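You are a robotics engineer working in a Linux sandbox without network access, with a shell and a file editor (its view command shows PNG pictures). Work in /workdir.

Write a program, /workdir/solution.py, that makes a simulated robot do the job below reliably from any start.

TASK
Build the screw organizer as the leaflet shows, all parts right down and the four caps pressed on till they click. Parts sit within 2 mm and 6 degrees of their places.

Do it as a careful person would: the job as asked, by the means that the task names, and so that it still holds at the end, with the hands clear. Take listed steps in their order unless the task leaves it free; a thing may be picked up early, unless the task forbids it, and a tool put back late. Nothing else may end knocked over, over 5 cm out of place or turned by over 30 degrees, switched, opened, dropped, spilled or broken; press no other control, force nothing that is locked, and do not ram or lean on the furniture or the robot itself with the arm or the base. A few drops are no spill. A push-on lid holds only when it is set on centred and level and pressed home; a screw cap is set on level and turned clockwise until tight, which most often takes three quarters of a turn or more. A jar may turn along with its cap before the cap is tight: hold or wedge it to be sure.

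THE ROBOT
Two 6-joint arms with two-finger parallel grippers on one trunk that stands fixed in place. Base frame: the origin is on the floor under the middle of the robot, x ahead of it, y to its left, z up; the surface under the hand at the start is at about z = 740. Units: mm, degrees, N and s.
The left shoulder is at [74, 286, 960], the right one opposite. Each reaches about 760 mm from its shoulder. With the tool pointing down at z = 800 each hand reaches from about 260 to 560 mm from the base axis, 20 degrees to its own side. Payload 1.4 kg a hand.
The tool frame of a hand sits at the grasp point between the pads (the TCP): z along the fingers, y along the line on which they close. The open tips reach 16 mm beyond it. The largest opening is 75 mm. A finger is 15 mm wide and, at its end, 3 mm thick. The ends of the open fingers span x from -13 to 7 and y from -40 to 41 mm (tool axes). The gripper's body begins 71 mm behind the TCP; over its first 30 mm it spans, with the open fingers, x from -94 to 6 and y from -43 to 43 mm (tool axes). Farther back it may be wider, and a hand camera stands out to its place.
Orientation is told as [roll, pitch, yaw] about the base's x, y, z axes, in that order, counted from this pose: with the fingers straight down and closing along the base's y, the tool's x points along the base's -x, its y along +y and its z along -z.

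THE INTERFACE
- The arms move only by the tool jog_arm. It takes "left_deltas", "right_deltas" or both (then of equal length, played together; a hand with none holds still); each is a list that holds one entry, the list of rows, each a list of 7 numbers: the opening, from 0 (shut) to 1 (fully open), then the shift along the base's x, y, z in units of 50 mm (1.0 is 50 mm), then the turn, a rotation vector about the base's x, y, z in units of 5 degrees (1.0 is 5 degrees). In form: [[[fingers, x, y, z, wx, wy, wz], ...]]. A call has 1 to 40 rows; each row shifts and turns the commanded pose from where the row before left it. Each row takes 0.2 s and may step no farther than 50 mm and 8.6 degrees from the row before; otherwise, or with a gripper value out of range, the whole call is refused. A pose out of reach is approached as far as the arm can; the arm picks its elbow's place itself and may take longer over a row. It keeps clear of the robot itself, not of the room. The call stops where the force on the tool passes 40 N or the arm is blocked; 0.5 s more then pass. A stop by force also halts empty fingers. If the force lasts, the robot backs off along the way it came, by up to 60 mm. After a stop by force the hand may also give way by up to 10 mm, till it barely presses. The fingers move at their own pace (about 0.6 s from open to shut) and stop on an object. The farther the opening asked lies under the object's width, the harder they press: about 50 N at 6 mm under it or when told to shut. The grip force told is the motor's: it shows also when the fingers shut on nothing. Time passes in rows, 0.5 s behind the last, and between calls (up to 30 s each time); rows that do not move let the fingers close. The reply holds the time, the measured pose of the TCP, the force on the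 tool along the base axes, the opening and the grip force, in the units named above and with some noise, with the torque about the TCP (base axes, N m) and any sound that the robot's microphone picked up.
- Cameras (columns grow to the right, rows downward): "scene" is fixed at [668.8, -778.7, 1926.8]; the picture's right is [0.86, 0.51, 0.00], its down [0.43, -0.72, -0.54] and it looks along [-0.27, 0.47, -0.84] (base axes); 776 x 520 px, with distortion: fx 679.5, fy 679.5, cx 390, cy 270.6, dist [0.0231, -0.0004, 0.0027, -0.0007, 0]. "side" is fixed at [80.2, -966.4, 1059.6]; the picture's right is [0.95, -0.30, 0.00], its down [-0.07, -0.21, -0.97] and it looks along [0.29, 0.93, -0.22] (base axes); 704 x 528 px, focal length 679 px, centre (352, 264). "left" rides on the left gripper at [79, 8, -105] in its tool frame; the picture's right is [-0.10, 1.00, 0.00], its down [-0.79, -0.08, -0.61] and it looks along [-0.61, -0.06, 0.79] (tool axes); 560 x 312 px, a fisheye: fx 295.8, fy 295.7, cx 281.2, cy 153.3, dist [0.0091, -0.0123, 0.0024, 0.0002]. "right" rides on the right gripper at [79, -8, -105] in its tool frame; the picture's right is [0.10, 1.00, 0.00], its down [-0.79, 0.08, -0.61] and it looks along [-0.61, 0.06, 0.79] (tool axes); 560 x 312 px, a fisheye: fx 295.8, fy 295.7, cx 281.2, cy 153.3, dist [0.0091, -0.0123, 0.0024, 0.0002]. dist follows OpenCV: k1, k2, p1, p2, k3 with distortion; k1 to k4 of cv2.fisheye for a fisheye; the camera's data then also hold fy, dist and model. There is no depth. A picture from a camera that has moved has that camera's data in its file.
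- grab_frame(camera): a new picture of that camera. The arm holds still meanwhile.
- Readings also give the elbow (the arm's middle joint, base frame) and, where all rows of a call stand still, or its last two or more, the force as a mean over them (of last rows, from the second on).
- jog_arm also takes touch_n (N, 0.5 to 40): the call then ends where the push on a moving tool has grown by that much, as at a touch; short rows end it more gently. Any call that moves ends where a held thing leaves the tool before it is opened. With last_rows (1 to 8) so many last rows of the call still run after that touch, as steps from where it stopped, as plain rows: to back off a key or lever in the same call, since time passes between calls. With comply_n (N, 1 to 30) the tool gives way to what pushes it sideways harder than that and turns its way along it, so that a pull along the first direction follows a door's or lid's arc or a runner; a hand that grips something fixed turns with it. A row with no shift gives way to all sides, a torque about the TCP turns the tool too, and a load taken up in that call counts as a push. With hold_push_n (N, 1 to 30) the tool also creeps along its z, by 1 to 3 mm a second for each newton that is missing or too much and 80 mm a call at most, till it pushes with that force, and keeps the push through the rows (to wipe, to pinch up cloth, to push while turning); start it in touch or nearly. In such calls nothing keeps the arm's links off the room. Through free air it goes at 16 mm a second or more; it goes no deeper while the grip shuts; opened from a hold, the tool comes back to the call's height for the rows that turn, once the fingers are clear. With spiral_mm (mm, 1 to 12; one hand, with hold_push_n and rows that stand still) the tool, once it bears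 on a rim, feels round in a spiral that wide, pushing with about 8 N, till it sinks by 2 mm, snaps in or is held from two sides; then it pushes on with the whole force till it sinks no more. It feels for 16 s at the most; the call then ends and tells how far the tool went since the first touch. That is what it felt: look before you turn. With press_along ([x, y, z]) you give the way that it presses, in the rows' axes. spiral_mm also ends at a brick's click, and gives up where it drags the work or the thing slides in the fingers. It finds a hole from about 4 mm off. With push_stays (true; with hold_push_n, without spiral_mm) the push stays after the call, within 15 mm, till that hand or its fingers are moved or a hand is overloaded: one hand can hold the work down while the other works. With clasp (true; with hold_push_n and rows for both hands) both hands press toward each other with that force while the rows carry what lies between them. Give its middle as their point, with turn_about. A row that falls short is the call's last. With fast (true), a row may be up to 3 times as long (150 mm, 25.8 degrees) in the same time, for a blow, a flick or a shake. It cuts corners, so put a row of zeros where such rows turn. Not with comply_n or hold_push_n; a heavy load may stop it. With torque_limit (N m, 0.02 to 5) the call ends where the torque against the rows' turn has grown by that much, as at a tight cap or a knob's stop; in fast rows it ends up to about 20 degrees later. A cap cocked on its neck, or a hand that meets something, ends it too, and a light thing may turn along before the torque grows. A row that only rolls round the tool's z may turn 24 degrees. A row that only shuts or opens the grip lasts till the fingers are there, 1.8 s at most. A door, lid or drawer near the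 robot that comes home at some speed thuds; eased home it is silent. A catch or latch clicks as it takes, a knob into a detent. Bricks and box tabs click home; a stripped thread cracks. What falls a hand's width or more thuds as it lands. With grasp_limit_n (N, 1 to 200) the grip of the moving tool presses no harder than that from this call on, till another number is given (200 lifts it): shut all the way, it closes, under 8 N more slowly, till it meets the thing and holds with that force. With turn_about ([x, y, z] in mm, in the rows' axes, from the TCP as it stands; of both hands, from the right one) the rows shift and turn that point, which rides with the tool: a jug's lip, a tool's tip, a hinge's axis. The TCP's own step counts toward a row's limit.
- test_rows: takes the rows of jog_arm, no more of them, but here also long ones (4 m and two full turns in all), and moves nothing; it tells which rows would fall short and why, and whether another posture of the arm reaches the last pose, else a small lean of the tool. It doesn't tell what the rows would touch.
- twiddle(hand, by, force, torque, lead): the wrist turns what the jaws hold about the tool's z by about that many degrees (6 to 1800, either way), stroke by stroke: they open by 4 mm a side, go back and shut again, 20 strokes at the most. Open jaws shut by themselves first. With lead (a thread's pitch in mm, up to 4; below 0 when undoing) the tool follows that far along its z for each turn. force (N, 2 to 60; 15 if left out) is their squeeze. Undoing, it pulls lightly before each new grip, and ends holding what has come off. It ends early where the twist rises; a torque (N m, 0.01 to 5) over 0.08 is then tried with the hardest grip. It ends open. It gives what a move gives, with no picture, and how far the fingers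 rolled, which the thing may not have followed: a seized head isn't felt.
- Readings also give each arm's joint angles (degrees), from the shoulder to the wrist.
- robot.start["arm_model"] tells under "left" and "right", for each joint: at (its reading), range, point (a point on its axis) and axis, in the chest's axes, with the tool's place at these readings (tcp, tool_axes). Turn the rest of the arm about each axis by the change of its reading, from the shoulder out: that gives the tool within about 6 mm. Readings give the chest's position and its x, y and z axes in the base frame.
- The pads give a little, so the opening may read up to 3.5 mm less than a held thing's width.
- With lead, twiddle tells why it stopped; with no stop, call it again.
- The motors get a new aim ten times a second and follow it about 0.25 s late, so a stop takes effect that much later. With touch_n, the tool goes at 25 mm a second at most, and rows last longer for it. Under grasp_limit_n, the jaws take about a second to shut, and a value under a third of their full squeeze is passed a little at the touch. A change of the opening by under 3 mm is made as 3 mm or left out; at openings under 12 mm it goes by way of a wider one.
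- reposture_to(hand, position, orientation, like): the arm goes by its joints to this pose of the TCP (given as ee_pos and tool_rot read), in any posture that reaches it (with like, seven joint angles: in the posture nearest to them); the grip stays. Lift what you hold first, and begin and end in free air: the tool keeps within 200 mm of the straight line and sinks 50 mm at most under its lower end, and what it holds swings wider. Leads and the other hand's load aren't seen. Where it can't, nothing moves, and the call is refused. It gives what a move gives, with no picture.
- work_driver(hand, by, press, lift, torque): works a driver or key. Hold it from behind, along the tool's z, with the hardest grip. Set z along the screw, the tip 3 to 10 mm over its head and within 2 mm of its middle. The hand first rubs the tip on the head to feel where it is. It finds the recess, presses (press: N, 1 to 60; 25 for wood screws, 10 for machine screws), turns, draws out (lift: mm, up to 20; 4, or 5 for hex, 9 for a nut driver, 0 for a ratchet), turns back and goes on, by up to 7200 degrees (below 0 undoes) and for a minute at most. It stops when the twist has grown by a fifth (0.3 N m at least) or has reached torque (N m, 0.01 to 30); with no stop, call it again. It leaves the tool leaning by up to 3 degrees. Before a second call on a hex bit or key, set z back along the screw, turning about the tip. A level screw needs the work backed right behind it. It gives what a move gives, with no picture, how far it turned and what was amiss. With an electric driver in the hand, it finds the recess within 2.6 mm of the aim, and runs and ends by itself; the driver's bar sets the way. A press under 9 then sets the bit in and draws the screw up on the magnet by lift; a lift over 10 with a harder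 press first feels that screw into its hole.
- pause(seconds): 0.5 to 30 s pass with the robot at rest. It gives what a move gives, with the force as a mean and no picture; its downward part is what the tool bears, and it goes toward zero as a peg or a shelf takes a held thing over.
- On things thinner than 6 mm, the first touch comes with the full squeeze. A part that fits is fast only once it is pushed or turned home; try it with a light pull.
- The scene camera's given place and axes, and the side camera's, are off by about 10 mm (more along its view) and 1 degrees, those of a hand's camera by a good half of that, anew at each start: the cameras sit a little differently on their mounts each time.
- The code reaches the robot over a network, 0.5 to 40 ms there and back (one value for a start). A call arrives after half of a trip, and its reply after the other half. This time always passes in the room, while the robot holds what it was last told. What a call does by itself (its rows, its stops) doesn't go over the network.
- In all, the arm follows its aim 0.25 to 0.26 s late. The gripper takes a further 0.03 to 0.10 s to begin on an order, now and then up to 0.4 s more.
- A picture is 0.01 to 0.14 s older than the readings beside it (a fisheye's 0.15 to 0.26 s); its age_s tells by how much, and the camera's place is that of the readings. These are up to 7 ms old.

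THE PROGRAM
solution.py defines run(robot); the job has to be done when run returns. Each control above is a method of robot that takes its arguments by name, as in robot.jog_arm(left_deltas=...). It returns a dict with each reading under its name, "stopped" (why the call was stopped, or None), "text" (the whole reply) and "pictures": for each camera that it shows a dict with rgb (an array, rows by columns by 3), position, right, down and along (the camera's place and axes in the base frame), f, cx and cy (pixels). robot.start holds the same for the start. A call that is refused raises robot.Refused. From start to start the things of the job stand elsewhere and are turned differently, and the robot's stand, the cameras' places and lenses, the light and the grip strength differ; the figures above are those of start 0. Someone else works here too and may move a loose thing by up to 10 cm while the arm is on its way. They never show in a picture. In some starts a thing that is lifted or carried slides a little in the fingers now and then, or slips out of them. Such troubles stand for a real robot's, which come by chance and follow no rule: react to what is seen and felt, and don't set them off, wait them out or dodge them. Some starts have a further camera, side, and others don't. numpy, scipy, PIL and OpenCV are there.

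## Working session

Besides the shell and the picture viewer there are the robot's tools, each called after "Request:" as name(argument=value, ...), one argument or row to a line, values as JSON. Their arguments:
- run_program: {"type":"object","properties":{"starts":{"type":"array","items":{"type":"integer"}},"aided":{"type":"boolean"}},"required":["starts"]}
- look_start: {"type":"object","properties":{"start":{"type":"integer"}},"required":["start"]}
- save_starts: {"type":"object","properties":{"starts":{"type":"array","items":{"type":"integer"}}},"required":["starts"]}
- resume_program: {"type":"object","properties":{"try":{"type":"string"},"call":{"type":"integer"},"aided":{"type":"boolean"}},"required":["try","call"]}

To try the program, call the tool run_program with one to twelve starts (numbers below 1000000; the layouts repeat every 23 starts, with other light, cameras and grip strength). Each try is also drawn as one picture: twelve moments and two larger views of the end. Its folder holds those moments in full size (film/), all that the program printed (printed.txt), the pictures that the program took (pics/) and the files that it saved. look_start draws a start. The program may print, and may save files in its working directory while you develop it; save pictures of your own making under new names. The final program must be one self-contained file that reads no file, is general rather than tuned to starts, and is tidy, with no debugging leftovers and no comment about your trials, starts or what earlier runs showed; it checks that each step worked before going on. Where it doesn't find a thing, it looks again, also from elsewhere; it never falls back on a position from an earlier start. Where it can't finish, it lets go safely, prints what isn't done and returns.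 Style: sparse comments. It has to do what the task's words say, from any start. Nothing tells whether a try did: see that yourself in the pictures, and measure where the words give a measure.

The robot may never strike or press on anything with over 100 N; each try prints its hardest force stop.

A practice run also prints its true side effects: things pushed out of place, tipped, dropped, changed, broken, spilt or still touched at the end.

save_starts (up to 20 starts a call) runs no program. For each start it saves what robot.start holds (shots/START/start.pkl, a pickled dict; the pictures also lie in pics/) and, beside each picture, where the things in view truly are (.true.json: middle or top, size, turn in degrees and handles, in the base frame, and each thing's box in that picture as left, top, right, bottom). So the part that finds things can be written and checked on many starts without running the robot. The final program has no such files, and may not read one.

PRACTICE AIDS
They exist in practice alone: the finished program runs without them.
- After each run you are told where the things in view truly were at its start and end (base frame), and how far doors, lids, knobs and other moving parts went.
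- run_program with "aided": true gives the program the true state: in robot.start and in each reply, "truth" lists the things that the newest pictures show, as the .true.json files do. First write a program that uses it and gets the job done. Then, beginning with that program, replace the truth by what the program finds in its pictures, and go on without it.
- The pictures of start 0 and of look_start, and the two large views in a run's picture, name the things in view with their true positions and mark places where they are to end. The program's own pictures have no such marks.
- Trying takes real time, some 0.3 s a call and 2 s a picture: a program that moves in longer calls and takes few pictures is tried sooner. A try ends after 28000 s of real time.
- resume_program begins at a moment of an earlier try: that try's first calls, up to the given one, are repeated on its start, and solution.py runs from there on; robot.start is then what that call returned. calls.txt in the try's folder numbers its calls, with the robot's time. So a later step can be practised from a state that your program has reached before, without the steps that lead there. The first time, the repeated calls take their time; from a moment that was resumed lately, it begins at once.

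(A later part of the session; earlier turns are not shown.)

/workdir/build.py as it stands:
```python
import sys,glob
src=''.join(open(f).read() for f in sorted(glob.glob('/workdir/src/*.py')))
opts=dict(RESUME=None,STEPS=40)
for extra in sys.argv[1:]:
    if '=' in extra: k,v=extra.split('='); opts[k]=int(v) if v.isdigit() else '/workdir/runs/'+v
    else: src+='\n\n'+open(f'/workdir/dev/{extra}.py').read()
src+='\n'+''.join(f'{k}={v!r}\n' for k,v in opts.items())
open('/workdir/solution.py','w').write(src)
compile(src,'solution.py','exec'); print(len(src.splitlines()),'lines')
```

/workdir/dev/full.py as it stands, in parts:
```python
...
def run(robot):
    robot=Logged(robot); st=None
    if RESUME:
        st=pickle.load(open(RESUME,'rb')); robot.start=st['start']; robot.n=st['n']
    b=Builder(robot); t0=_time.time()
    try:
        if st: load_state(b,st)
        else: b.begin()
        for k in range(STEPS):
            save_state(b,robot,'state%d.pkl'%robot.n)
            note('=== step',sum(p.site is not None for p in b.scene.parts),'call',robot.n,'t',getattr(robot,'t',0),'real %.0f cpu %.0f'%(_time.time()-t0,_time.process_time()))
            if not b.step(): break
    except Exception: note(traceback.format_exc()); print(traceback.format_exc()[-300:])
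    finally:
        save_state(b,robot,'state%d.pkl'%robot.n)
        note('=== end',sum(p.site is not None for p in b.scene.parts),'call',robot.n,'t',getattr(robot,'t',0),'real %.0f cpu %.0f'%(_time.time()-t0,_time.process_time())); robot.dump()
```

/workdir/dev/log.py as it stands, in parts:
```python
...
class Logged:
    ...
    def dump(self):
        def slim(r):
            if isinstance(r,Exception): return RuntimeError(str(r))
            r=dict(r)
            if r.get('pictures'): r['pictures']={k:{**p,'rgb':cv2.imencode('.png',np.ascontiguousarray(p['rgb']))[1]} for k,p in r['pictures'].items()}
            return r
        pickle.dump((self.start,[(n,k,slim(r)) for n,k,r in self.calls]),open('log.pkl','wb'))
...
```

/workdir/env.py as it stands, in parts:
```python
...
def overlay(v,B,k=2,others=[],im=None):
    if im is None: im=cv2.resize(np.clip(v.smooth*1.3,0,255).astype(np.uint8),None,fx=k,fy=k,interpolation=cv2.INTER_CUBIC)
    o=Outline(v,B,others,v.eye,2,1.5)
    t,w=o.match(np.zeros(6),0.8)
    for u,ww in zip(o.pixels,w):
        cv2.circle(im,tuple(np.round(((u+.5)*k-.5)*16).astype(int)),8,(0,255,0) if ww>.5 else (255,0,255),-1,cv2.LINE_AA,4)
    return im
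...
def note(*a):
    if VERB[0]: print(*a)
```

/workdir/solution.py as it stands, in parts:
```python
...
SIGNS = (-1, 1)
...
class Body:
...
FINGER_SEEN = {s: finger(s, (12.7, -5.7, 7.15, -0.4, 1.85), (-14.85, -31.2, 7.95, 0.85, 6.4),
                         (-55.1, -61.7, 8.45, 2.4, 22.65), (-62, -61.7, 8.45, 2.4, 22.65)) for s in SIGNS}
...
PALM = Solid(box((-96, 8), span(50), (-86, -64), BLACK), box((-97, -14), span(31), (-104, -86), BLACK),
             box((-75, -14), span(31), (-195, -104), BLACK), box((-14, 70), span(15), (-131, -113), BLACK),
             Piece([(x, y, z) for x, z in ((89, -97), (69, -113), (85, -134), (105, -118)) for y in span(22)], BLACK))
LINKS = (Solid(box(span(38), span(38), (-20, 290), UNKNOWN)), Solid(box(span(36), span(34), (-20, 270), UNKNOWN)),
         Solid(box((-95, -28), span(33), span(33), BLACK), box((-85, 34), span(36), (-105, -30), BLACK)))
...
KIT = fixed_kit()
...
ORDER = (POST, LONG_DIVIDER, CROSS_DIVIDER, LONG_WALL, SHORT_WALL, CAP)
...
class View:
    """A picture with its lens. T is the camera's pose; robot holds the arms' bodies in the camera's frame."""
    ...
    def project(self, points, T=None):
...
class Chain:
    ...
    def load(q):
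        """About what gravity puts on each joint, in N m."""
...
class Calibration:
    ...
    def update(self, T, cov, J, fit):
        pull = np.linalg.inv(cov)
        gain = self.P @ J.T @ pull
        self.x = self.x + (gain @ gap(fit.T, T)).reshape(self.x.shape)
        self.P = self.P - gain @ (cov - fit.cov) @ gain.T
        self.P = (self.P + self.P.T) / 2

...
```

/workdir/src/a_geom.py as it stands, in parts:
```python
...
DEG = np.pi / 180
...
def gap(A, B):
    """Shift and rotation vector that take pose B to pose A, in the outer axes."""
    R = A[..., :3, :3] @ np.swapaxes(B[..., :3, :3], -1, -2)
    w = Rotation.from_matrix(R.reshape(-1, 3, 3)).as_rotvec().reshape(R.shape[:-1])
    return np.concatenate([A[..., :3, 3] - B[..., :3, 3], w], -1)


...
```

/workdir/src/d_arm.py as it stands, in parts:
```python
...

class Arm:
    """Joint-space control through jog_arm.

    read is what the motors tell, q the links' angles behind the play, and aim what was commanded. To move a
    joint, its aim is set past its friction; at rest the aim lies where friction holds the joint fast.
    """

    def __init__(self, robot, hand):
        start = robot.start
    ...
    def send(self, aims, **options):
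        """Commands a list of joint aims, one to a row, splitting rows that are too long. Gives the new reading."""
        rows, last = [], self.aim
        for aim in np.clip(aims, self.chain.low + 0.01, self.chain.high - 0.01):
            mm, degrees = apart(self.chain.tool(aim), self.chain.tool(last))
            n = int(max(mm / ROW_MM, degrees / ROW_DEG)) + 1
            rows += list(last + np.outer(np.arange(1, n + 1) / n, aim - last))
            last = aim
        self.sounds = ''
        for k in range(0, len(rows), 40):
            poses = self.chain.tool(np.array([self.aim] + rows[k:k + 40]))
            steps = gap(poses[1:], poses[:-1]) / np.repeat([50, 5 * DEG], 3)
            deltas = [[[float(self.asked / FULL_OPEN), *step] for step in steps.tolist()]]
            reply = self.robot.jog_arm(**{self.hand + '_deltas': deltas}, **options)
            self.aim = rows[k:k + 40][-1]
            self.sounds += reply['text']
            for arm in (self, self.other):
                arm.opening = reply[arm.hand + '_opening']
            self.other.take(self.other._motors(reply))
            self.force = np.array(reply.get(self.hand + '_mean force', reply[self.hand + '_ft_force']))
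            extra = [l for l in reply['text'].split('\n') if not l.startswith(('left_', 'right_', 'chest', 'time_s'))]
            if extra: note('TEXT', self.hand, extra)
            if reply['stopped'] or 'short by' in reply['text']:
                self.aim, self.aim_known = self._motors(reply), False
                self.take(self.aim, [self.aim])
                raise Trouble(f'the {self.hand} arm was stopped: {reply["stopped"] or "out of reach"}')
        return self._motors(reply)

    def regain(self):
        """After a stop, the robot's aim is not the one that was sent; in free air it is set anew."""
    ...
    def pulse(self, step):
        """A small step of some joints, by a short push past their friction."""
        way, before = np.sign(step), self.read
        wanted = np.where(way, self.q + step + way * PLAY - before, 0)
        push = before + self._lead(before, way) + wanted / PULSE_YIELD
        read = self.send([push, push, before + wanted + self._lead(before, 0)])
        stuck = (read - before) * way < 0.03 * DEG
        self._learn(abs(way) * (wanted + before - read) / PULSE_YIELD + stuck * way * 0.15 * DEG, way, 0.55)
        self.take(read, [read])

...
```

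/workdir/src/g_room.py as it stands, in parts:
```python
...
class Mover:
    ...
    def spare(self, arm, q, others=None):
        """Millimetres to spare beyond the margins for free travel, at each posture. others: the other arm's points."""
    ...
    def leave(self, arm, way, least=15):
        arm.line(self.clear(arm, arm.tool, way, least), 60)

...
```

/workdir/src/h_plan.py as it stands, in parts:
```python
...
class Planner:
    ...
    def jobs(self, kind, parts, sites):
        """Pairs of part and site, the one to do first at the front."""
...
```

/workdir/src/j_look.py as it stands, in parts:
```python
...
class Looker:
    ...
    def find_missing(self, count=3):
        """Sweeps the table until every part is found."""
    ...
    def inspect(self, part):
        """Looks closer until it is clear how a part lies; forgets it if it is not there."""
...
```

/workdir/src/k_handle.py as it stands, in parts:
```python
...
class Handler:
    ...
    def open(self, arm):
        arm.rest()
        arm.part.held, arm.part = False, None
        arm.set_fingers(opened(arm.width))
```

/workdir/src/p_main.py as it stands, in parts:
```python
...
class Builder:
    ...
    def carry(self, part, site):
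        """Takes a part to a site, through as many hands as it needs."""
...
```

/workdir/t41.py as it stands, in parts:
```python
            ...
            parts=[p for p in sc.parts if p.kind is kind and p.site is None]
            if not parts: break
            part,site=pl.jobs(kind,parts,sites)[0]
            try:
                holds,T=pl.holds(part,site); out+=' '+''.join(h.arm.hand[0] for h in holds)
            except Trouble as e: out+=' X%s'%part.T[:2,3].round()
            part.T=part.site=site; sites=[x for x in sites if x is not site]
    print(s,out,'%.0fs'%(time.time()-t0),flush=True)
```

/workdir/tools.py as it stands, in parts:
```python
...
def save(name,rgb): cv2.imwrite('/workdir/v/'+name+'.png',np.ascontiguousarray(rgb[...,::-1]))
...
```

```bash
cd /workdir; sed -i "s/if not l.startswith(('left_', 'right_', 'chest', 'time_s'))\]/if not l.startswith(('left_', 'right_', 'chest', 'time_s')) and 'joints allow' not in l]/" src/d_arm.py
grep -E "DIP|PRESS|FINAL|===|sight|closed|holds|watcher" runs/012_start0/dev.txt | cut -c1-200; echo; grep -v -E "^sweep|TEXT|trim|lineup|cam |regrip" runs/012_start9/dev.txt | cut -c1-200 | head -40; tail -22 runs/012_start9/dev.txt | head -8 | cut -c1-200; ls runs/012_start9/pics | tail -5
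```

```text
=== step 0 call 20 t 33.5 real 68 cpu 18
holds corner post 1.4 [('left', [4.0, 0.0, 26.0], [-0.61, 0.0, -0.79])]
  sight [ 1.12  1.71 -0.76 -0.03  0.09 -0.05] q 0.81 n 165
  sight [-0.85 -1.58  0.84  0.4  -0.57  0.34] q 0.73 n 252
  closed 23.6 24.0 [ 0.68 -0.   -0.39  0.   -0.03  0.  ]
holds corner post -4.5 [('left', [4.0, 0.0, 26.0], [-0.61, 0.0, -0.79])]
  watcher [0.56 0.6 ] 24 own 1.04
 DIP corner post 0 0 felt 1.1 seen 1.3 [-2.9   2.46  1.94]
 DIP corner post 0 0 felt 4.9 seen 5.0 [-4.34  4.64  1.12]
 PRESS 4 felt -0.2 seen 0.4 [-0.3   1.61  6.49] False
 FINAL [ 0.21 -0.34  0.33  0.09 -0.12 -0.02] q 0.77 n 312
=== step 1 call 72 t 100.1 real 227 cpu 21
holds corner post 0.9 [('right', [0.0, 4.0, 26.0], [0.0, -0.5, -0.87])]
  sight [ 0.01 -1.    0.7  -0.9  -0.34  0.22] q 0.75 n 159
  sight [-0.67  0.44  0.12  1.23  0.43  0.6 ] q 0.74 n 204
  closed 23.6 24.0 [ 1.11 -0.    0.04 -0.    0.11  0.  ]
holds corner post -4.7 [('right', [-0.0, 2.0, 26.0], [0.01, -0.51, -0.86])]
  watcher [0.56 0.64] 24 own 1.1
 DIP corner post 0 0 felt 2.5 seen 2.6 [-3.08 -0.58  1.65]
 PRESS 4 felt -0.0 seen 0.6 [ 0.12 -0.01  7.98] False
 FINAL [-0.    0.45  0.34 -0.04 -0.35  0.24] q 0.73 n 316
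=== end 2 call 108 t 151.8 real 376 cpu 26

cap [ -30. -166.   30.] v [14.17 53.68] q 0.59 n 319 lead 52
cap [-130. -258.   17.] v [ 0.97 37.4 ] q 0.71 n 286 lead 44
corner post [142. 206.  17.] v [52.5  32.26] q 0.69 n 361 lead 43
cap [ 146. -170.   17.] v [-9.81 30.62] q 0.76 n 262 lead 59
corner post [-162.  334.   17.] v [77.37 43.52] q 0.74 n 520 lead 13
corner post [-142.  170.   30.] v [72.02 46.52] q 0.72 n 584 lead 42
cap [  30. -166.   30.] v [10.   42.59] q 0.57 n 221 lead 11
corner post [146. 262.  30.] v [40.34] q 0.25 n 151 lead 6
corner post [146. 246.  30.] v [50.32] q 0.39 n 150 lead 1
inspect corner post [-161.08  335.2    35.58] q 0.74 n 628 lead 19
inspect corner post [-161.21  335.18   35.66] q 0.74 n 838 lead 48
inspect corner post [139.36 203.86  34.7 ] q 0.68 n 411 lead 27
inspect cap [  29.14 -167.97   24.36] q 0.70 n 390 lead 49
=== step 0 call 29 t 89.1 real 148 cpu 29
costs corner post [[1.1, 1.3, 1.0, 0.9], [1.0, 8.0, 1.1, 0.9], [0.8, 2.3, 0.9, 0.7], [1.0, 1.4, 1.0, 1.0]] [(np.int64(0), np.int64(2)), (np.int64(3), np.int64(1)), (np.int64(2), np.int64(3)), (np.int6
holds corner post 0.9 [('left', [4.0, 0.0, 26.0], [-0.5, 0.0, -0.87])]
  sight [-1.44  0.5   0.94  0.03  0.34 -0.23] q 0.74 n 71
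  sight [ 0.53  0.57  0.12 -0.09  0.05 -0.31] q 0.55 n 101
  closed 23.8 24.0 [ 0.64  0.    0.06  0.    0.21 -0.  ]
holds corner post -4.7 [('left', [4.0, 0.0, 27.0], [-0.49, 0.0, -0.87])]
  watcher [0.58 0.64] 24 own 1.18
 DIP corner post 0 0 felt 1.0 seen 0.8 [-2.16  0.71  2.19]
 DIP corner post 0 0 felt 4.4 seen 4.1 [-2.34  0.96  1.88]
 PRESS 4 felt 0.3 seen 0.5 [-0.11 -0.49  7.17] False
 FINAL [ 0.52  0.13  0.17  0.08 -0.09  0.02] q 0.65 n 399
=== step 1 call 68 t 132.7 real 285 cpu 32
costs corner post [[0.9, 8.1, 0.9], [0.9, 2.2, 0.8], [1.0, 1.3, 1.0]] [(np.int64(2), np.int64(1)), (np.int64(1), np.int64(2)), (np.int64(0), np.int64(0))]
holds corner post 1.3 [('left', [4.0, 0.0, 26.0], [-0.5, 0.0, -0.87])]
  sight [-1.94  0.59  0.06 -0.04  0.52  2.13] q 0.01 n 171
Traceback (most recent call last):
  File "solution.py", line 2168, in run
    if not b.step(): break
           ~~~~~~^^
  File "solution.py", line 2111, in step
    self.carry(*self.planner.jobs(kind, parts, sites)[0])
    ~~~~~~~~~~^^^^^^^^^^^^^^^^^^^^^^^^^^^^^^^^^^^^^^^^^^^
  File "solution.py", line 2091, in carry
    self.handler.pick(holds[0], part, T)
    ~~~~~~~~~~~~~~~~~^^^^^^^^^^^^^^^^^^^
  File "solution.py", line 1851, in pick
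holds corner post 1.3 [('left', [4.0, 0.0, 26.0], [-0.5, 0.0, -0.87])]
TEXT left ["left joints allow a turn about the tool's z of: [100.0, -130.0]"]
    cam left [-0.11  1.62  0.04  0.08  0.03  0.06] q 0.70 n 470
  sight [-1.94  0.59  0.06 -0.04  0.52  2.13] q 0.01 n 171
Traceback (most recent call last):
  File "solution.py", line 2168, in run
    if not b.step(): break
           ~~~~~~^^
083_left.png
084_right.json
084_right.png
087_left.json
087_left.png
```

```bash
cd /workdir; python - <<'E'
def sub(f,a,b,n=1):
    s=open(f).read(); assert a in s,(f,a); open(f,'w').write(s.replace(a,b,n))
f='src/p_main.py'
sub(f,'''                self.carry(*self.planner.jobs(kind, parts, sites)[0])
                return True
        return False
''','''                if not parts:
                    self.looker.find_missing()
                    return True
                part, site = next(((p, self.site) for p in parts if p.held), None) or self.planner.jobs(kind, parts, sites)[0]
                self.site = site
                try:
                    self.carry(part, site)
                except Trouble as trouble:
                    note('TROUBLE', trouble)
                    part.fails += 1
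                    self.recover()
                return True
        return False

    def recover(self):
        """Gets the arms clear and finds out where the parts are now."""
        for arm in self.scene.arms:
            if arm.part is not None and arm.opening < arm.width - 3.7:
                arm.part.held, arm.part.T, arm.part = False, None, None
            if not arm.aim_known:
                arm.regain()
            if self.mover.spare(arm, arm.q[None], np.full((1, 3), 1e4))[0] < 0:
                self.mover.leave(arm, Z)
        for part in self.scene.parts:
            if part.T is not None and not part.certain and not part.held:
                part.views = []
                self.looker.inspect(part)
        if any(part.T is None for part in self.scene.parts):
            self.looker.find_missing()
''')
f='src/d_arm.py'
sub(f,'''        stuck = (read - before) * way < 0.03 * DEG
''','''        stuck = (read - before) * way < 0.03 * DEG
        PULSES.append((self.hand, before, step, wanted, push, read, self.bias, self.friction))
''')
sub(f,"class Arm:","PULSES = []\n\n\nclass Arm:")
sub('dev/full.py',"robot.dump()","robot.dump(); pickle.dump(PULSES,open('pulses.pkl','wb'))")
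E
python build.py log full STEPS=20
```

```text
2205 lines
```

Request:
run_program(
  starts=[0,8,14,21,15,13],
)

```text
start 0: the program ran to its end; ended at 1050 s after 773 calls; force stops 0; side effects: none; picture: runs/013_start0/film.png
truly, at the start (base frame, mm): corner post middle [269.0, 151.0, 775.0], turned -178.0 degrees; corner post middle [264.0, 224.0, 775.0], turned 8.0 degrees; corner post middle [533.0, 102.0, 775.0], turned -143.0 degrees; corner post middle [581.0, 189.0, 775.0], turned -156.0 degrees; long wall middle [482.0, 190.0, 778.0], turned -90.0 degrees; long wall middle [424.0, 190.0, 778.0], turned -90.0 degrees; short wall middle [366.0, 190.0, 778.0], turned -90.0 degrees; short wall middle [308.0, 190.0, 778.0], turned -90.0 degrees; long divider middle [424.0, -430.0, 777.0], turned -90.0 degrees; cross divider middle [308.0, -430.0, 775.0], turned -90.0 degrees; long divider middle [482.0, -430.0, 777.0], turned -90.0 degrees; cross divider middle [366.0, -430.0, 775.0], turned -90.0 degrees; post cap middle [260.0, -233.0, 751.0], turned -48.0 degrees; post cap middle [366.0, -288.0, 762.0], turned -90.0 degrees; post cap middle [424.0, -288.0, 762.0], turned -90.0 degrees; post cap middle [534.0, -227.0, 751.0], turned 121.0 degrees
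truly, at the end (base frame, mm): corner post middle [465.0, -220.0, 790.0], turned 89.0 degrees; corner post middle [325.0, -220.0, 790.0], turned 1.0 degrees; corner post middle [465.0, -20.0, 790.0], turned -180.0 degrees; corner post middle [325.0, -20.0, 790.0], turned -89.0 degrees; long wall middle [479.0, 190.0, 778.0], turned -90.0 degrees; long wall middle [424.0, 190.0, 778.0], turned -90.0 degrees; short wall middle [366.0, 190.0, 778.0], turned -90.0 degrees; short wall middle [308.0, 190.0, 778.0], turned -90.0 degrees; long divider middle [373.0, -121.0, 791.0], turned 90.0 degrees; cross divider middle [308.0, -430.0, 775.0], turned -90.0 degrees; long divider middle [418.0, -119.0, 791.0], turned 90.0 degrees; cross divider middle [395.0, -153.0, 793.0], turned 1.0 degrees; post cap middle [260.0, -233.0, 751.0], turned -48.0 degrees; post cap middle [366.0, -288.0, 762.0], turned -90.0 degrees; post cap middle [424.0, -288.0, 762.0], turned -90.0 degrees; post cap middle [534.0, -227.0, 751.0], turned 121.0 degrees

start 8: the program ran to its end; ended at 1605 s after 1408 calls; force stops 0; side effects: og wall is still touched; picture: runs/013_start8/film.png
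truly, at the start (base frame, mm): corner post middle [319.0, 368.0, 775.0], turned 158.0 degrees; corner post middle [316.0, 238.0, 775.0], turned -156.0 degrees; corner post middle [474.0, 198.0, 785.0], turned -90.0 degrees; corner post middle [574.0, 316.0, 775.0], turned -169.0 degrees; long wall middle [532.0, 340.0, 778.0], turned -90.0 degrees; long wall middle [474.0, 340.0, 778.0], turned -90.0 degrees; short wall middle [416.0, 340.0, 778.0], turned -90.0 degrees; short wall middle [358.0, 340.0, 778.0], turned -90.0 degrees; long divider middle [474.0, -280.0, 777.0], turned -90.0 degrees; cross divider middle [358.0, -280.0, 775.0], turned -90.0 degrees; long divider middle [532.0, -280.0, 777.0], turned -90.0 degrees; cross divider middle [416.0, -280.0, 775.0], turned -90.0 degrees; post cap middle [346.0, -185.0, 760.0], turned -90.0 degrees; post cap middle [416.0, -138.0, 762.0], turned -90.0 degrees; post cap middle [474.0, -138.0, 762.0], turned -90.0 degrees; post cap middle [532.0, -138.0, 762.0], turned -90.0 degrees
truly, at the end (base frame, mm): corner post middle [376.0, -70.0, 790.0], turned 0.0 degrees; corner post middle [516.0, 130.0, 790.0], turned 180.0 degrees; corner post middle [376.0, 130.0, 790.0], turned -90.0 degrees; corner post middle [515.0, -70.0, 790.0], turned 89.0 degrees; long wall middle [515.0, 31.0, 796.0], turned 90.0 degrees; long wall middle [375.0, 30.0, 796.0], turned 90.0 degrees; short wall middle [417.0, 340.0, 778.0], turned -90.0 degrees; short wall middle [445.0, -72.0, 876.0], turned -178.0 degrees; long divider middle [423.0, 29.0, 791.0], turned -90.0 degrees; cross divider middle [445.0, 63.0, 793.0], turned -179.0 degrees; long divider middle [468.0, 30.0, 791.0], turned -90.0 degrees; cross divider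 middle [445.0, -3.0, 793.0], turned -180.0 degrees; post cap middle [346.0, -185.0, 760.0], turned -90.0 degrees; post cap middle [416.0, -138.0, 762.0], turned -90.0 degrees; post cap middle [474.0, -138.0, 762.0], turned -90.0 degrees; post cap middle [532.0, -138.0, 762.0], turned -90.0 degrees

start 14: the program ran to its end; ended at 955 s after 653 calls; force stops 0; side effects: none; picture: runs/013_start14/film.png
truly, at the start (base frame, mm): corner post middle [247.0, 411.0, 775.0], turned 112.0 degrees; corner post middle [231.0, 304.0, 775.0], turned -176.0 degrees; corner post middle [531.0, 244.0, 775.0], turned 52.0 degrees; corner post middle [544.0, 314.0, 775.0], turned 49.0 degrees; long wall middle [482.0, 340.0, 778.0], turned -90.0 degrees; long wall middle [424.0, 340.0, 778.0], turned -90.0 degrees; short wall middle [366.0, 340.0, 778.0], turned -90.0 degrees; short wall middle [308.0, 340.0, 778.0], turned -90.0 degrees; long divider middle [424.0, -280.0, 777.0], turned -90.0 degrees; cross divider middle [308.0, -280.0, 775.0], turned -90.0 degrees; long divider middle [482.0, -280.0, 777.0], turned -90.0 degrees; cross divider middle [366.0, -280.0, 775.0], turned -90.0 degrees; post cap middle [227.0, -178.0, 751.0], turned -72.0 degrees; post cap middle [366.0, -138.0, 762.0], turned -90.0 degrees; post cap middle [424.0, -138.0, 762.0], turned -90.0 degrees; post cap middle [482.0, -138.0, 762.0], turned -90.0 degrees
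truly, at the end (base frame, mm): corner post middle [325.0, 130.0, 790.0], turned -90.0 degrees; corner post middle [465.0, 130.0, 790.0], turned 180.0 degrees; corner post middle [325.0, -70.0, 790.0], turned 1.0 degrees; corner post middle [465.0, -70.0, 790.0], turned 91.0 degrees; long wall middle [482.0, 340.0, 778.0], turned -90.0 degrees; long wall middle [424.0, 340.0, 778.0], turned -90.0 degrees; short wall middle [366.0, 340.0, 778.0], turned -90.0 degrees; short wall middle [308.0, 340.0, 778.0], turned -90.0 degrees; long divider middle [372.0, 30.0, 791.0], turned 90.0 degrees; cross divider middle [308.0, -280.0, 775.0], turned -90.0 degrees; long divider middle [417.0, 29.0, 791.0], turned 90.0 degrees; cross divider middle [366.0, -280.0, 775.0], turned -90.0 degrees; post cap middle [227.0, -178.0, 751.0], turned -72.0 degrees; post cap middle [366.0, -138.0, 762.0], turned -90.0 degrees; post cap middle [424.0, -138.0, 762.0], turned -90.0 degrees; post cap middle [482.0, -138.0, 762.0], turned -90.0 degrees

start 21: the program ran to its end; ended at 1045 s after 611 calls; force stops 0; side effects: none; picture: runs/013_start21/film.png
truly, at the start (base frame, mm): corner post middle [391.0, 282.0, 784.0], turned 72.0 degrees; corner post middle [286.0, -267.0, 775.0], turned 118.0 degrees; corner post middle [616.0, 125.0, 775.0], turned -158.0 degrees; corner post middle [611.0, 200.0, 775.0], turned 147.0 degrees; long wall middle [532.0, 190.0, 778.0], turned -90.0 degrees; long wall middle [474.0, 190.0, 778.0], turned -90.0 degrees; short wall middle [416.0, 190.0, 778.0], turned -90.0 degrees; short wall middle [358.0, 190.0, 778.0], turned -90.0 degrees; long divider middle [474.0, -430.0, 777.0], turned -90.0 degrees; cross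 divider middle [358.0, -430.0, 775.0], turned -90.0 degrees; long divider middle [532.0, -430.0, 777.0], turned -90.0 degrees; cross divider middle [416.0, -430.0, 775.0], turned -90.0 degrees; post cap middle [321.0, -214.0, 751.0], turned -124.0 degrees; post cap middle [392.0, -327.0, 760.0], turned 154.0 degrees; post cap middle [474.0, -288.0, 762.0], turned -90.0 degrees; post cap middle [566.0, -247.0, 751.0], turned -1.0 degrees
truly, at the end (base frame, mm): corner post middle [375.0, -20.0, 790.0], turned -90.0 degrees; corner post middle [515.0, -220.0, 790.0], turned 91.0 degrees; corner post middle [375.0, -220.0, 790.0], turned 1.0 degrees; corner post middle [515.0, -20.0, 790.0], turned -180.0 degrees; long wall middle [532.0, 190.0, 778.0], turned -90.0 degrees; long wall middle [474.0, 190.0, 778.0], turned -90.0 degrees; short wall middle [416.0, 190.0, 778.0], turned -90.0 degrees; short wall middle [358.0, 190.0, 778.0], turned -90.0 degrees; long divider middle [423.0, -121.0, 791.0], turned 90.0 degrees; cross divider middle [358.0, -430.0, 775.0], turned -90.0 degrees; long divider middle [468.0, -119.0, 791.0], turned 90.0 degrees; cross divider middle [445.0, -153.0, 793.0], turned 2.0 degrees; post cap middle [321.0, -214.0, 751.0], turned -124.0 degrees; post cap middle [392.0, -327.0, 760.0], turned 154.0 degrees; post cap middle [474.0, -288.0, 762.0], turned -90.0 degrees; post cap middle [566.0, -247.0, 751.0], turned -2.0 degrees

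start 15: the program ran to its end; ended at 341 s after 239 calls; force stops 0; side effects: none; picture: runs/013_start15/film.png
truly, at the start (base frame, mm): corner post middle [632.0, -25.0, 756.0], turned 28.0 degrees; corner post middle [324.0, 147.0, 775.0], turned -41.0 degrees; corner post middle [655.0, 332.0, 775.0], turned -31.0 degrees; corner post middle [630.0, 246.0, 775.0], turned -125.0 degrees; long wall middle [582.0, 340.0, 778.0], turned -90.0 degrees; long wall middle [524.0, 340.0, 778.0], turned -90.0 degrees; short wall middle [466.0, 340.0, 778.0], turned -90.0 degrees; short wall middle [408.0, 340.0, 778.0], turned -90.0 degrees; long divider middle [524.0, -280.0, 777.0], turned -90.0 degrees; cross divider middle [408.0, -280.0, 775.0], turned -90.0 degrees; long divider middle [582.0, -280.0, 777.0], turned -90.0 degrees; cross divider middle [466.0, -280.0, 775.0], turned -90.0 degrees; post cap middle [353.0, -184.0, 751.0], turned -121.0 degrees; post cap middle [466.0, -138.0, 762.0], turned -90.0 degrees; post cap middle [524.0, -138.0, 762.0], turned -90.0 degrees; post cap middle [652.0, -78.0, 755.0], turned 168.0 degrees
truly, at the end (base frame, mm): corner post middle [632.0, -25.0, 756.0], turned 28.0 degrees; corner post middle [425.0, -70.0, 790.0], turned -1.0 degrees; corner post middle [624.0, 325.0, 758.0], turned 0.0 degrees; corner post middle [425.0, 130.0, 790.0], turned -90.0 degrees; long wall middle [582.0, 340.0, 778.0], turned -90.0 degrees; long wall middle [524.0, 340.0, 778.0], turned -90.0 degrees; short wall middle [466.0, 340.0, 778.0], turned -90.0 degrees; short wall middle [408.0, 340.0, 778.0], turned -90.0 degrees; long divider middle [524.0, -280.0, 777.0], turned -90.0 degrees;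 cross divider middle [408.0, -280.0, 775.0], turned -90.0 degrees; long divider middle [582.0, -280.0, 777.0], turned -90.0 degrees; cross divider middle [466.0, -280.0, 775.0], turned -90.0 degrees; post cap middle [353.0, -184.0, 751.0], turned -121.0 degrees; post cap middle [466.0, -138.0, 762.0], turned -90.0 degrees; post cap middle [524.0, -138.0, 762.0], turned -90.0 degrees; post cap middle [652.0, -78.0, 755.0], turned 168.0 degrees
                          ~~~~~~~~~~~~~~~~~^^^^^^^^^^^^^^^^^^^^
  File "solution.py", line 1597, in jobs
    cost += 0.2 * RANDOM.random(cost.shape)
numpy._core._exceptions._UFuncOutputCastingError: Cannot cast ufunc 'add' output from dtype('float64') to dtype('int64') with casting rule 'same_kind'

start 13: the program ran to its end; ended at 1039 s after 605 calls; force stops 0; side effects: none; picture: runs/013_start13/film.png
truly, at the start (base frame, mm): corner post middle [403.0, 386.0, 784.0], turned 55.0 degrees; corner post middle [428.0, 182.0, 784.0], turned 100.0 degrees; corner post middle [612.0, 274.0, 775.0], turned -4.0 degrees; corner post middle [588.0, 193.0, 775.0], turned -176.0 degrees; long wall middle [532.0, 290.0, 778.0], turned -90.0 degrees; long wall middle [474.0, 290.0, 778.0], turned -90.0 degrees; short wall middle [416.0, 290.0, 778.0], turned -90.0 degrees; short wall middle [358.0, 290.0, 778.0], turned -90.0 degrees; long divider middle [474.0, -330.0, 777.0], turned -90.0 degrees; cross divider middle [358.0, -330.0, 775.0], turned -90.0 degrees; long divider middle [532.0, -330.0, 777.0], turned -90.0 degrees; cross divider middle [416.0, -330.0, 775.0], turned -90.0 degrees; post cap middle [320.0, -181.0, 751.0], turned -172.0 degrees; post cap middle [416.0, -188.0, 762.0],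 turned -90.0 degrees; post cap middle [474.0, -188.0, 762.0], turned -90.0 degrees; post cap middle [619.0, -167.0, 751.0], turned 169.0 degrees
truly, at the end (base frame, mm): corner post middle [375.0, -120.0, 790.0], turned 0.0 degrees; corner post middle [515.0, -121.0, 790.0], turned 90.0 degrees; corner post middle [375.0, 80.0, 790.0], turned -91.0 degrees; corner post middle [515.0, 80.0, 790.0], turned -180.0 degrees; long wall middle [532.0, 290.0, 778.0], turned -90.0 degrees; long wall middle [474.0, 290.0, 778.0], turned -90.0 degrees; short wall middle [416.0, 290.0, 778.0], turned -90.0 degrees; short wall middle [358.0, 290.0, 778.0], turned -90.0 degrees; long divider middle [422.0, -20.0, 791.0], turned -90.0 degrees; cross divider middle [358.0, -330.0, 775.0], turned -90.0 degrees; long divider middle [467.0, -20.0, 791.0], turned 90.0 degrees; cross divider middle [416.0, -330.0, 775.0], turned -90.0 degrees; post cap middle [320.0, -181.0, 751.0], turned -172.0 degrees; post cap middle [416.0, -188.0, 762.0], turned -90.0 degrees; post cap middle [474.0, -188.0, 762.0], turned -90.0 degrees; post cap middle [619.0, -167.0, 751.0], turned 169.0 degrees
```

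```bash
cd /workdir; cat > summ.py <<'E'
import sys,re,glob
for d in sorted(glob.glob('runs/%s*'%sys.argv[1])):
    L=open(d+'/dev.txt').read().split('\n'); print('##',d)
    steps=[]; cur=None
    for l in L:
        if l.startswith('==='): cur=[l]; steps.append(cur)
        elif cur: cur.append(l)
    for st in steps:
        h=st[0].split(); txt='\n'.join(st)
        kind=re.findall(r'^holds (\D+)[-\d.]+ (.*)',txt,re.M)
        arms=''.join(a[0] for a in re.findall(r"'(left|right)'",kind[0][1])) if kind else ''
        dips=' '.join('%s:%s'%(r,s) for r,s in re.findall(r'DIP \D+(\d) \d felt \S+ seen (\S+)',txt))
        pr=' '.join('%s>%s%s'%(f,s,'!' if c=='True' else '') for f,s,c in re.findall(r'PRESS (\d+) felt \S+ seen (\S+) \[.*\] (\w+)',txt))
        fin=' '.join(re.findall(r'FINAL \[(.*)\]',txt)); fin=' '.join('%.1f'%float(x) for x in fin.split())
        tr='; '.join(re.findall(r'TROUBLE (.*)',txt)+re.findall(r'^\S*(?:Error|Trouble).*',txt,re.M))
        short=len(sys.argv)>2 and not tr and dips.count(':')<5 and h[1]!='end'
        if not short: print(h[2],'c'+h[4],'t%.0f'%float(h[6]),'r'+h[8],(kind[0][0].strip() if kind else ''),arms,'T%d'%txt.count('  trim'),'D',dips,'P',pr,'F',fin,tr[:150])
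E
python summ.py 013
```

```text
## runs/013_start0
0 c24 t65 r122 corner post r T11 D 0:1.3 0:4.4 P 4>0.4 F 0.1 0.3 0.0 0.0 -0.1 0.0 
1 c69 t127 r279 corner post l T25 D 0:1.7 P 4>0.3 F 0.3 -0.7 0.3 0.0 -0.1 0.1 
2 c130 t192 r439 corner post r T11 D 0:1.4 0:5.1 P 4>0.2 F 0.1 -0.4 -0.2 -0.5 -0.3 0.8 
3 c175 t249 r595 corner post l T0 D  P  F  the corner post is not where it was
3 c203 t317 r691 corner post l T0 D  P  F  the corner post is not where it was
3 c212 t338 r730 corner post l T0 D  P  F  the corner post is not where it was
3 c221 t364 r770 corner post lr T20 D 0:2.1 P 4>-0.2 F 0.2 -0.1 -0.1 0.1 -0.3 0.8 
4 c298 t455 r1021 long divider r T0 D  P  F  the long divider is not where it was
4 c307 t479 r1053 long divider r T0 D  P  F  the long divider is not where it was
4 c316 t503 r1087 long divider r T144 D 0:-0.6 0:-0.4 0:-0.6 0:-0.4 0:-0.9 0:-0.7 0:-0.9 0:-0.9 0:-1.2 0:-0.9 0:-1.5 0:-0.6 0:-0.8 0:-0.7 0:-0.4 0:-0.3 0:-1.4 0:-0.2 0:1.3 0:2.2 P 4>-0.8 F 0.3 -0.4 -0.3 0.0 -1.8 0.0 
5 c621 t775 r1831 long divider r T6 D 0:3.2 P 4>-0.5 F -0.0 -0.4 -0.1 -0.2 -1.2 0.1 
6 c657 t822 r1953 cross divider r T0 D  P  F  the cross divider is not where it was
6 c663 t840 r1988 cross divider r T0 D  P  F  the cross divider is not where it was
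6 c672 t862 r2023 cross divider r T0 D  P  F  the cross divider is not where it was
6 c678 t881 r2058 cross divider r T11 D 0:4.2 1:2.9 P 4>0.8 9>0.8 15>0.7 F 1.1 0.6 -0.1 0.8 0.1 1.4 
7 c737 t943 r2279 cross divider r T0 D  P  F  the cross divider is not where it was
7 c743 t959 r2305 cross divider r T0 D  P  F  the cross divider is not where it was
7 c753 t989 r2351 cross divider r T0 D  P  F  the cross divider is not where it was
7 c759 t1008 r2377 cross divider r T0 D  P  F  the cross divider is not where it was
7 c767 t1033 r2413 cross divider r T0 D  P  F  the cross divider is not where it was
7 c773 t1050 r2435   T0 D  P  F  
## runs/013_start13
0 c24 t66 r140 corner post r T23 D 0:1.9 P 4>0.7 F 0.4 -0.1 0.2 -0.1 -0.1 0.1 
1 c84 t133 r331 corner post l T18 D 0:1.5 0:5.0 P 4>0.3 F -0.1 -0.1 0.3 0.2 -0.2 0.1 
2 c139 t190 r500 corner post l T23 D 0:3.1 P 4>0.3 F 0.5 -0.1 0.1 0.2 -0.3 -0.7 
3 c199 t255 r695 corner post l T14 D 0:4.2 P 4>0.3 F 0.1 -0.0 -0.1 0.2 -0.1 -0.1 
4 c250 t311 r859 long divider r T0 D  P  F  the long divider is not where it was
4 c259 t336 r896 long divider r T0 D  P  F  the long divider is not where it was
4 c266 t361 r934 long divider r T0 D  P  F  the long divider is not where it was
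4 c276 t389 r976 long divider r T0 D  P  F  the long divider is not where it was
4 c286 t420 r1017 long divider r T0 D  P  F  the long divider is not where it was
4 c293 t443 r1050 long divider r T29 D 0:1.6 P 4>-0.5 F 0.2 0.6 -0.0 0.2 -0.9 0.1 
5 c360 t527 r1235 long divider r T0 D  P  F  the long divider is not where it was
5 c372 t564 r1291 long divider r T0 D  P  F  the long divider is not where it was
5 c379 t588 r1331 long divider r T0 D  P  F  the long divider is not where it was
5 c389 t620 r1383 long divider r T0 D  P  F  the long divider is not where it was
5 c395 t642 r1416 long divider r T0 D  P  F  the long divider is not where it was
5 c407 t684 r1477 long divider r T0 D  P  F  the long divider is not where it was
5 c419 t726 r1535 long divider r T0 D  P  F  the long divider is not where it was
5 c431 t764 r1594 long divider r T66 D 0:0.8 0:1.1 0:0.0 0:0.0 0:3.1 P 4>-1.1 F -0.2 0.8 -0.6 -0.5 -0.1 0.1 
6 c568 t904 r1943 cross divider r T0 D  P  F  the cross divider is not where it was
6 c585 t966 r2048 cross divider r T0 D  P  F  the cross divider is not where it was
6 c605 t1039 r2172   T0 D  P  F  
## runs/013_start14
0 c24 t57 r123 corner post l T84 D 0:0.6 0:1.4 0:1.1 0:1.4 0:0.8 0:1.2 0:-0.2 0:0.1 0:1.5 0:3.4 P 4>-0.2 F 0.6 0.1 -0.3 0.0 -0.2 0.3 
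1 c208 t223 r636 corner post l T5 D 0:3.1 P 4>-0.2 F 0.3 -0.2 -0.0 0.1 0.0 0.0 
2 c244 t270 r779 corner post l T22 D 0:3.3 P 4>0.5 F 0.2 -0.0 0.5 0.1 0.1 -0.4 
3 c302 t332 r957 corner post l T17 D 0:1.1 0:5.5 P 4>0.5 F 0.3 -0.0 0.0 0.1 0.1 -0.1 
4 c359 t394 r1136 long divider r T0 D  P  F  the long divider is not where it was
4 c368 t414 r1167 long divider r T0 D  P  F  the long divider is not where it was
4 c375 t437 r1199 long divider r T39 D 0:-0.1 0:-0.2 0:1.8 P 4>-0.9 F 0.6 -1.0 0.0 0.0 -2.0 -0.0 
5 c463 t530 r1442 long divider r T0 D  P  F  the long divider is not where it was
5 c469 t551 r1471 long divider r T0 D  P  F  the long divider is not where it was
5 c478 t579 r1511 long divider r T0 D  P  F  the long divider is not where it was
5 c484 t596 r1538 long divider r T0 D  P  F  the long divider is not where it was
5 c491 t623 r1579 long divider r T0 D  P  F  the long divider is not where it was
5 c498 t647 r1613 long divider r T0 D  P  F  the long divider is not where it was
5 c510 t692 r1674 long divider r T0 D  P  F  the long divider is not where it was
5 c516 t713 r1708 long divider r T36 D 0:0.0 0:0.3 0:0.6 0:3.2 P 4>-0.6 F -0.2 0.3 -0.1 -0.2 -0.2 0.2 
6 c607 t804 r1942 cross divider r T0 D  P  F  the cross divider is not where it was
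6 c617 t834 r1991 cross divider r T0 D  P  F  the cross divider is not where it was
6 c625 t864 r2040 cross divider r T0 D  P  F  the cross divider is not where it was
6 c632 t889 r2082 cross divider r T0 D  P  F  the cross divider is not where it was
6 c642 t922 r2144 cross divider r T0 D  P  F  the cross divider is not where it was
6 c653 t955 r2198   T0 D  P  F  
## runs/013_start15
0 c32 t83 r165   T0 D  P  F  no grasp takes the corner post to its place
0 c64 t158 r285   T0 D  P  F  no grasp takes the corner post to its place
0 c72 t176 r314 corner post r T49 D 0:1.0 0:1.1 0:1.7 P 4>0.3 F 0.4 0.2 0.2 -0.1 -0.3 -0.7 
1 c174 t275 r579 corner post l T26 D 0:1.0 0:4.0 P 4>0.4 F 0.4 -0.3 0.2 0.0 -0.7 -0.3 
2 c239 t341 r765   T0 D  P  F  numpy._core._exceptions._UFuncOutputCastingError: Cannot cast ufunc 'add' output from dtype('float64') to dtype('int64') with casting rule 'same_kind'
2 c239 t341 r765   T0 D  P  F  
## runs/013_start21
0 c31 t89 r155 corner post l T21 D 0:1.0 0:6.2 P 4>0.6 F 0.4 -0.2 0.3 0.1 0.1 0.1 
1 c89 t153 r322 corner post r T16 D 0:1.8 P 4>-0.1 F 0.1 0.1 0.2 -0.2 -0.1 0.1 
2 c141 t208 r473 corner post r T0 D  P  F  the corner post is not where it was
2 c188 t346 r662 corner post l T20 D 0:1.5 0:4.1 P 4>0.4 F 0.4 0.2 0.3 0.1 -0.1 -0.8 
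3 c247 t415 r865 corner post lrl T20 D 0:0.0 0:3.7 P 4>0.5 F -0.1 0.0 0.2 -0.2 0.0 0.6 
4 c329 t550 r1250 long divider r T19 D 0:2.1 P 4>-2.1 F 0.6 0.9 0.3 -0.3 -2.1 -0.0 
5 c381 t618 r1419 long divider r T26 D 0:1.9 P 4>-0.8 F 0.7 -0.8 -0.2 -0.0 -1.6 0.0 
6 c444 t696 r1596 cross divider r T29 D 0:4.5 1:2.0 P 4>0.6 F 1.5 0.3 0.2 0.1 0.3 1.5 
7 c517 t776 r1829 cross divider r T0 D  P  F  the cross divider is not where it was
7 c527 t802 r1870 cross divider r T0 D  P  F  the cross divider is not where it was
7 c533 t819 r1897 cross divider r T0 D  P  F  the cross divider is not where it was
7 c539 t836 r1925 cross divider r T0 D  P  F  the cross divider is not where it was
7 c545 t855 r1957 cross divider r T0 D  P  F  the cross divider is not where it was
7 c551 t872 r1988 cross divider r T0 D  P  F  the cross divider is not where it was
7 c561 t903 r2038 cross divider r T0 D  P  F  the cross divider is not where it was
7 c567 t926 r2077 cross divider r T0 D  P  F  the cross divider is not where it was
7 c577 t950 r2126 cross divider r T0 D  P  F  the cross divider is not where it was
7 c587 t975 r2172 cross divider r T0 D  P  F  the cross divider is not where it was
7 c593 t992 r2200 cross divider r T0 D  P  F  the cross divider is not where it was
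7 c603 t1023 r2244 cross divider r T0 D  P  F  the cross divider is not where it was
7 c611 t1045 r2283   T0 D  P  F  
## runs/013_start8
0 c20 t35 r91 corner post l T19 D 0:1.6 0:7.2 P 4>-0.0 F -0.1 -0.2 -0.1 -0.3 0.1 -0.2 
1 c78 t110 r272 corner post l T27 D 0:2.1 P 4>0.2 F 0.3 -0.5 -0.0 0.1 -0.2 0.0 
2 c143 t188 r475 corner post l T10 D 0:1.5 0:5.0 P 4>0.2 F 0.2 -0.0 0.1 -0.1 -0.1 0.7 
3 c189 t249 r644 corner post l T21 D 0:2.6 P 4>0.3 F 0.5 0.0 0.1 0.2 -0.3 -0.1 
4 c247 t312 r822 long divider r T20 D 0:1.6 0:3.7 P 4>0.4 F 0.4 0.6 0.1 0.1 -1.6 0.1 
5 c308 t381 r996 long divider r T62 D 0:-0.1 0:0.0 0:-0.5 0:-0.6 0:-0.5 0:-0.4 0:1.7 P 4>0.5 F -0.3 -0.1 2.2 -1.3 -0.3 0.0 
6 c456 t522 r1361 cross divider r T41 D 0:1.4 0:5.5 1:2.1 P 4>3.6 9>-0.6 F 0.6 -1.0 -0.5 -1.7 0.2 0.8 
7 c551 t623 r1687 cross divider r T4 D  P  F  the fingers did not close on the cross divider
7 c568 t658 r1773 cross divider r T0 D  P  F  the cross divider is not where it was
7 c578 t687 r1815 cross divider r T0 D  P  F  the cross divider is not where it was
7 c587 t703 r1841 cross divider r T0 D  P  F  the cross divider is not where it was
7 c599 t735 r1888 cross divider r T0 D  P  F  the cross divider is not where it was
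7 c612 t770 r1944 cross divider r T0 D  P  F  the cross divider is not where it was
7 c622 t802 r1996 cross divider r T1 D  P  F  the cross divider is not seen in the hand
7 c636 t828 r2061 cross divider - r T10 D 0:5.8 1:2.4 P 4>-1.7 F 0.9 -0.4 -0.4 0.1 0.1 2.1 
8 c672 t864 r2200 long wall l T281 D 0:1.4 0:1.4 0:1.3 0:1.2 0:-0.8 0:-0.7 0:-5.5 0:-3.4 0:0.2 0:0.9 0:5.5 1:-0.6 1:-1.0 1:-4.6 1:-4.2 1:-2.6 1:-1.9 1:-2.0 1:-1.6 1:-1.4 1:-0.6 1:1.3 1:1.9 P 4>25.5 9>6.8 15>-0.2 F 10.1 3.1 -3.7 1.3 -16.9 0.4 
9 c1185 t1336 r3785 long wall l T37 D 0:2.6 1:2.9 P 4>-19.6 F 2.8 -2.8 -7.5 -5.2 -7.2 1.0 
10 c1272 t1442 r4058 short wall l T0 D  P  F  the short wall has shifted
10 c1275 t1456 r4081 short wall l T63 D 0:1.8 1:-2.3 1:0.5 P  F  the short wall is not seen in the hand
10 c1394 t1582 r4505 short wall - l T5 D  P  F  the short wall is not seen in the hand
10 c1408 t1605 r4558   T0 D  P  F  
```

```bash
cd /workdir; cp solution.py runs/sol013.py; cat > rec.py <<'E'
"""Replays a run with the solution it was made with; records every refit call in a neutral form."""
import os,sys,pickle,copy,inspect; os.environ['OMP_NUM_THREADS']='1'; os.environ['OPENBLAS_NUM_THREADS']='1'
import numpy as np, cv2
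class Replay:
    Refused=RuntimeError
    def __init__(s,folder):
        s.start,s.calls=pickle.load(open(folder+'/log.pkl','rb')); s.n=0
    def __getattr__(s,name):
        def call(**kw):
            n,k,r=s.calls[s.n]; s.n+=1
            assert n==name,(n,name,s.n)
            if isinstance(r,Exception): raise r
            r=dict(r)
            if r.get('pictures'): r['pictures']={k:{**p,'rgb':cv2.imdecode(p['rgb'],1)} for k,p in r['pictures'].items()}
            return r
        return call
folder=os.path.abspath(sys.argv[1]); src=open('/workdir/runs/sol%s.py'%os.path.basename(folder)[:3]).read()
os.makedirs('/tmp/rp%d'%os.getpid(),exist_ok=True); os.chdir('/tmp/rp%d'%os.getpid())
G={'__name__':'sol'}; exec(compile(src,'sol','exec'),G)
rob=Replay(folder); out=[]
names={id(k.solid):k.name for k in G['ORDER']}
names.update({id(G['FINGER_SEEN'][s]):'F%d'%s for s in (-1,1)}); names[id(G['PALM'])]='P'; names.update({id(s):'L%d'%i for i,s in enumerate(G['LINKS'])})
def bl(B): return [(names[id(b.solid)],b.T.copy()) for b in B if id(b.solid) in names]
g0=G['Scene']._grab
def grab(self,name):
    v=g0(self,name); v.call=rob.n-1; return v
G['Scene']._grab=grab
r0=G['refit']
def refit(solid,T,pivot,cov,views,others,*a,**k):
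    fit=r0(solid,T,pivot,cov,views,others,*a,**k)
    out.append(dict(who=inspect.stack()[1].function,kind=names[id(solid)],T=T,pivot=pivot,cov=cov,others=bl(others),fit=fit.T,q=fit.quality,n=fit.count,call=rob.n,
        views=[dict(call=v.call,name=v.name,T=v.T.copy(),cast=v.cast,robot=bl(v.robot)) for v in views]))
    return fit
G['refit']=refit
G['Logged'].dump=lambda s:None; G['save_state']=lambda *a:None
G['run'](rob); print(folder,rob.n,len(rob.calls),len(out))
pickle.dump(out,open(folder+'/fits.pkl','wb'))
E
cat >> env.py <<'E'
SOLIDS={k.name:k.solid for k in ORDER}; SOLIDS.update({'F%d'%s:FINGER_SEEN[s] for s in SIGNS}); SOLIDS['P']=PALM; SOLIDS.update({'L%d'%i:s for i,s in enumerate(LINKS)})
KINDS={k.name:k for k in ORDER}
class Rec:
    def __init__(s,folder):
        folder='/workdir/runs/'+folder; s.start,s.calls=pickle.load(open(folder+'/log.pkl','rb')); s.fits=pickle.load(open(folder+'/fits.pkl','rb'))
    def view(s,d):
        p=s.calls[d['call']][2]['pictures'][d['name']]; v=View({**p,'rgb':cv2.imdecode(p['rgb'],1)})
        v.T=d['T']; v.cast=d['cast']; v.robot=[Body(SOLIDS[n],T) for n,T in d['robot']]; return v
    def get(s,f): return [s.view(d) for d in f['views']], KIT+[Body(SOLIDS[n],T) for n,T in f['others']]
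    def show(s,f,T=None,k=2,crop=None):
        views,others=s.get(f); ims=[]
        for v in views:
            b=Body(SOLIDS[f['kind']],f['fit'] if T is None else T); im=overlay(v,[b],k,others)
            if crop:
                c=v.project(b.T[:3,3][None])[0]; x,y=np.clip(c-np.array(crop)/2,0,v.size-crop).astype(int); im=im[y*k:(y+crop[1])*k,x*k:(x+crop[0])*k]
            ims.append(im)
        return ims
E
(python rec.py runs/013_start0 & python rec.py runs/013_start8; wait) 2>&1 | tail; (python rec.py runs/013_start14 & python rec.py runs/013_start21; wait) 2>&1 | tail
```

```text
/workdir/runs/013_start0 773 773 173
/workdir/runs/013_start8 1408 1408 537
/workdir/runs/013_start14 653 653 125
/workdir/runs/013_start21 611 611 126
```

```bash
cd /workdir; cat > t42.py <<'E'
from env import *
R=Rec('013_start0')
F=[f for f in R.fits if f['who']=='sight' and 'divider' in f['kind']]
for f in F: print(f['call'],f['kind'],'%.2f'%f['q'],f['n'],gap(f['fit'],f['T'])/np.repeat([1,DEG],3))
ims=[R.show(F[i],k=2,crop=(280,260))[0] for i in (0,2,6,7)]
save('a',np.vstack([np.hstack(ims[:2]),np.hstack(ims[2:])]))
E
python t42.py
```

```text
300 long divider 0.45 196 [ 0.13  0.01 -1.2  -0.61 -0.05 -0.13]
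302 long divider 0.44 216 [-0.02 -0.86 -0.27  0.09  0.01 -0.09]
309 long divider 0.59 146 [ 1.24 -1.16 -2.24 -0.9  -2.29 -0.16]
311 long divider 0.43 206 [ 0.28 -0.02  0.2   0.06 -0.49  0.03]
318 long divider 0.54 197 [-0.5   0.4  -0.72 -0.31  0.19  0.03]
320 long divider 0.46 233 [ 0.18 -0.51 -0.36 -0.32 -0.17  0.  ]
623 long divider 0.50 183 [-0.03  0.08 -1.12 -0.5   0.    0.09]
625 long divider 0.49 218 [ 0.12 -0.77 -0.31 -0.19 -0.11 -0.15]
659 cross divider 0.36 115 [-0.18 -0.15 -0.22  0.1   0.22  0.06]
665 cross divider 0.46 103 [-0.2  -0.38 -0.54 -0.24  0.51 -0.19]
667 cross divider 0.42 135 [ 0.18  0.02 -0.67 -0.77 -0.26 -0.18]
674 cross divider 0.30 146 [ 0.   -0.04 -0.27 -0.39  0.18 -0.01]
680 cross divider 0.54 121 [-0.25 -0.74 -0.77  0.27  0.28 -0.23]
682 cross divider 0.51 147 [ 0.05 -0.38 -0.79 -0.59  0.27  0.24]
739 cross divider 0.45 126 [ 0.25 -0.13 -0.4   0.1   0.32 -0.09]
745 cross divider 0.23 101 [ 0.39 -0.29 -0.03  0.13  0.02 -0.  ]
755 cross divider 0.40 186 [ 0.29 -0.1  -0.46 -0.21  0.24 -0.24]
761 cross divider 0.42 145 [ 0.09  0.89 -0.14 -0.49 -0.07 -0.04]
769 cross divider 0.37 95 [ 0.   -0.1  -0.49  0.33  0.15  0.03]
```

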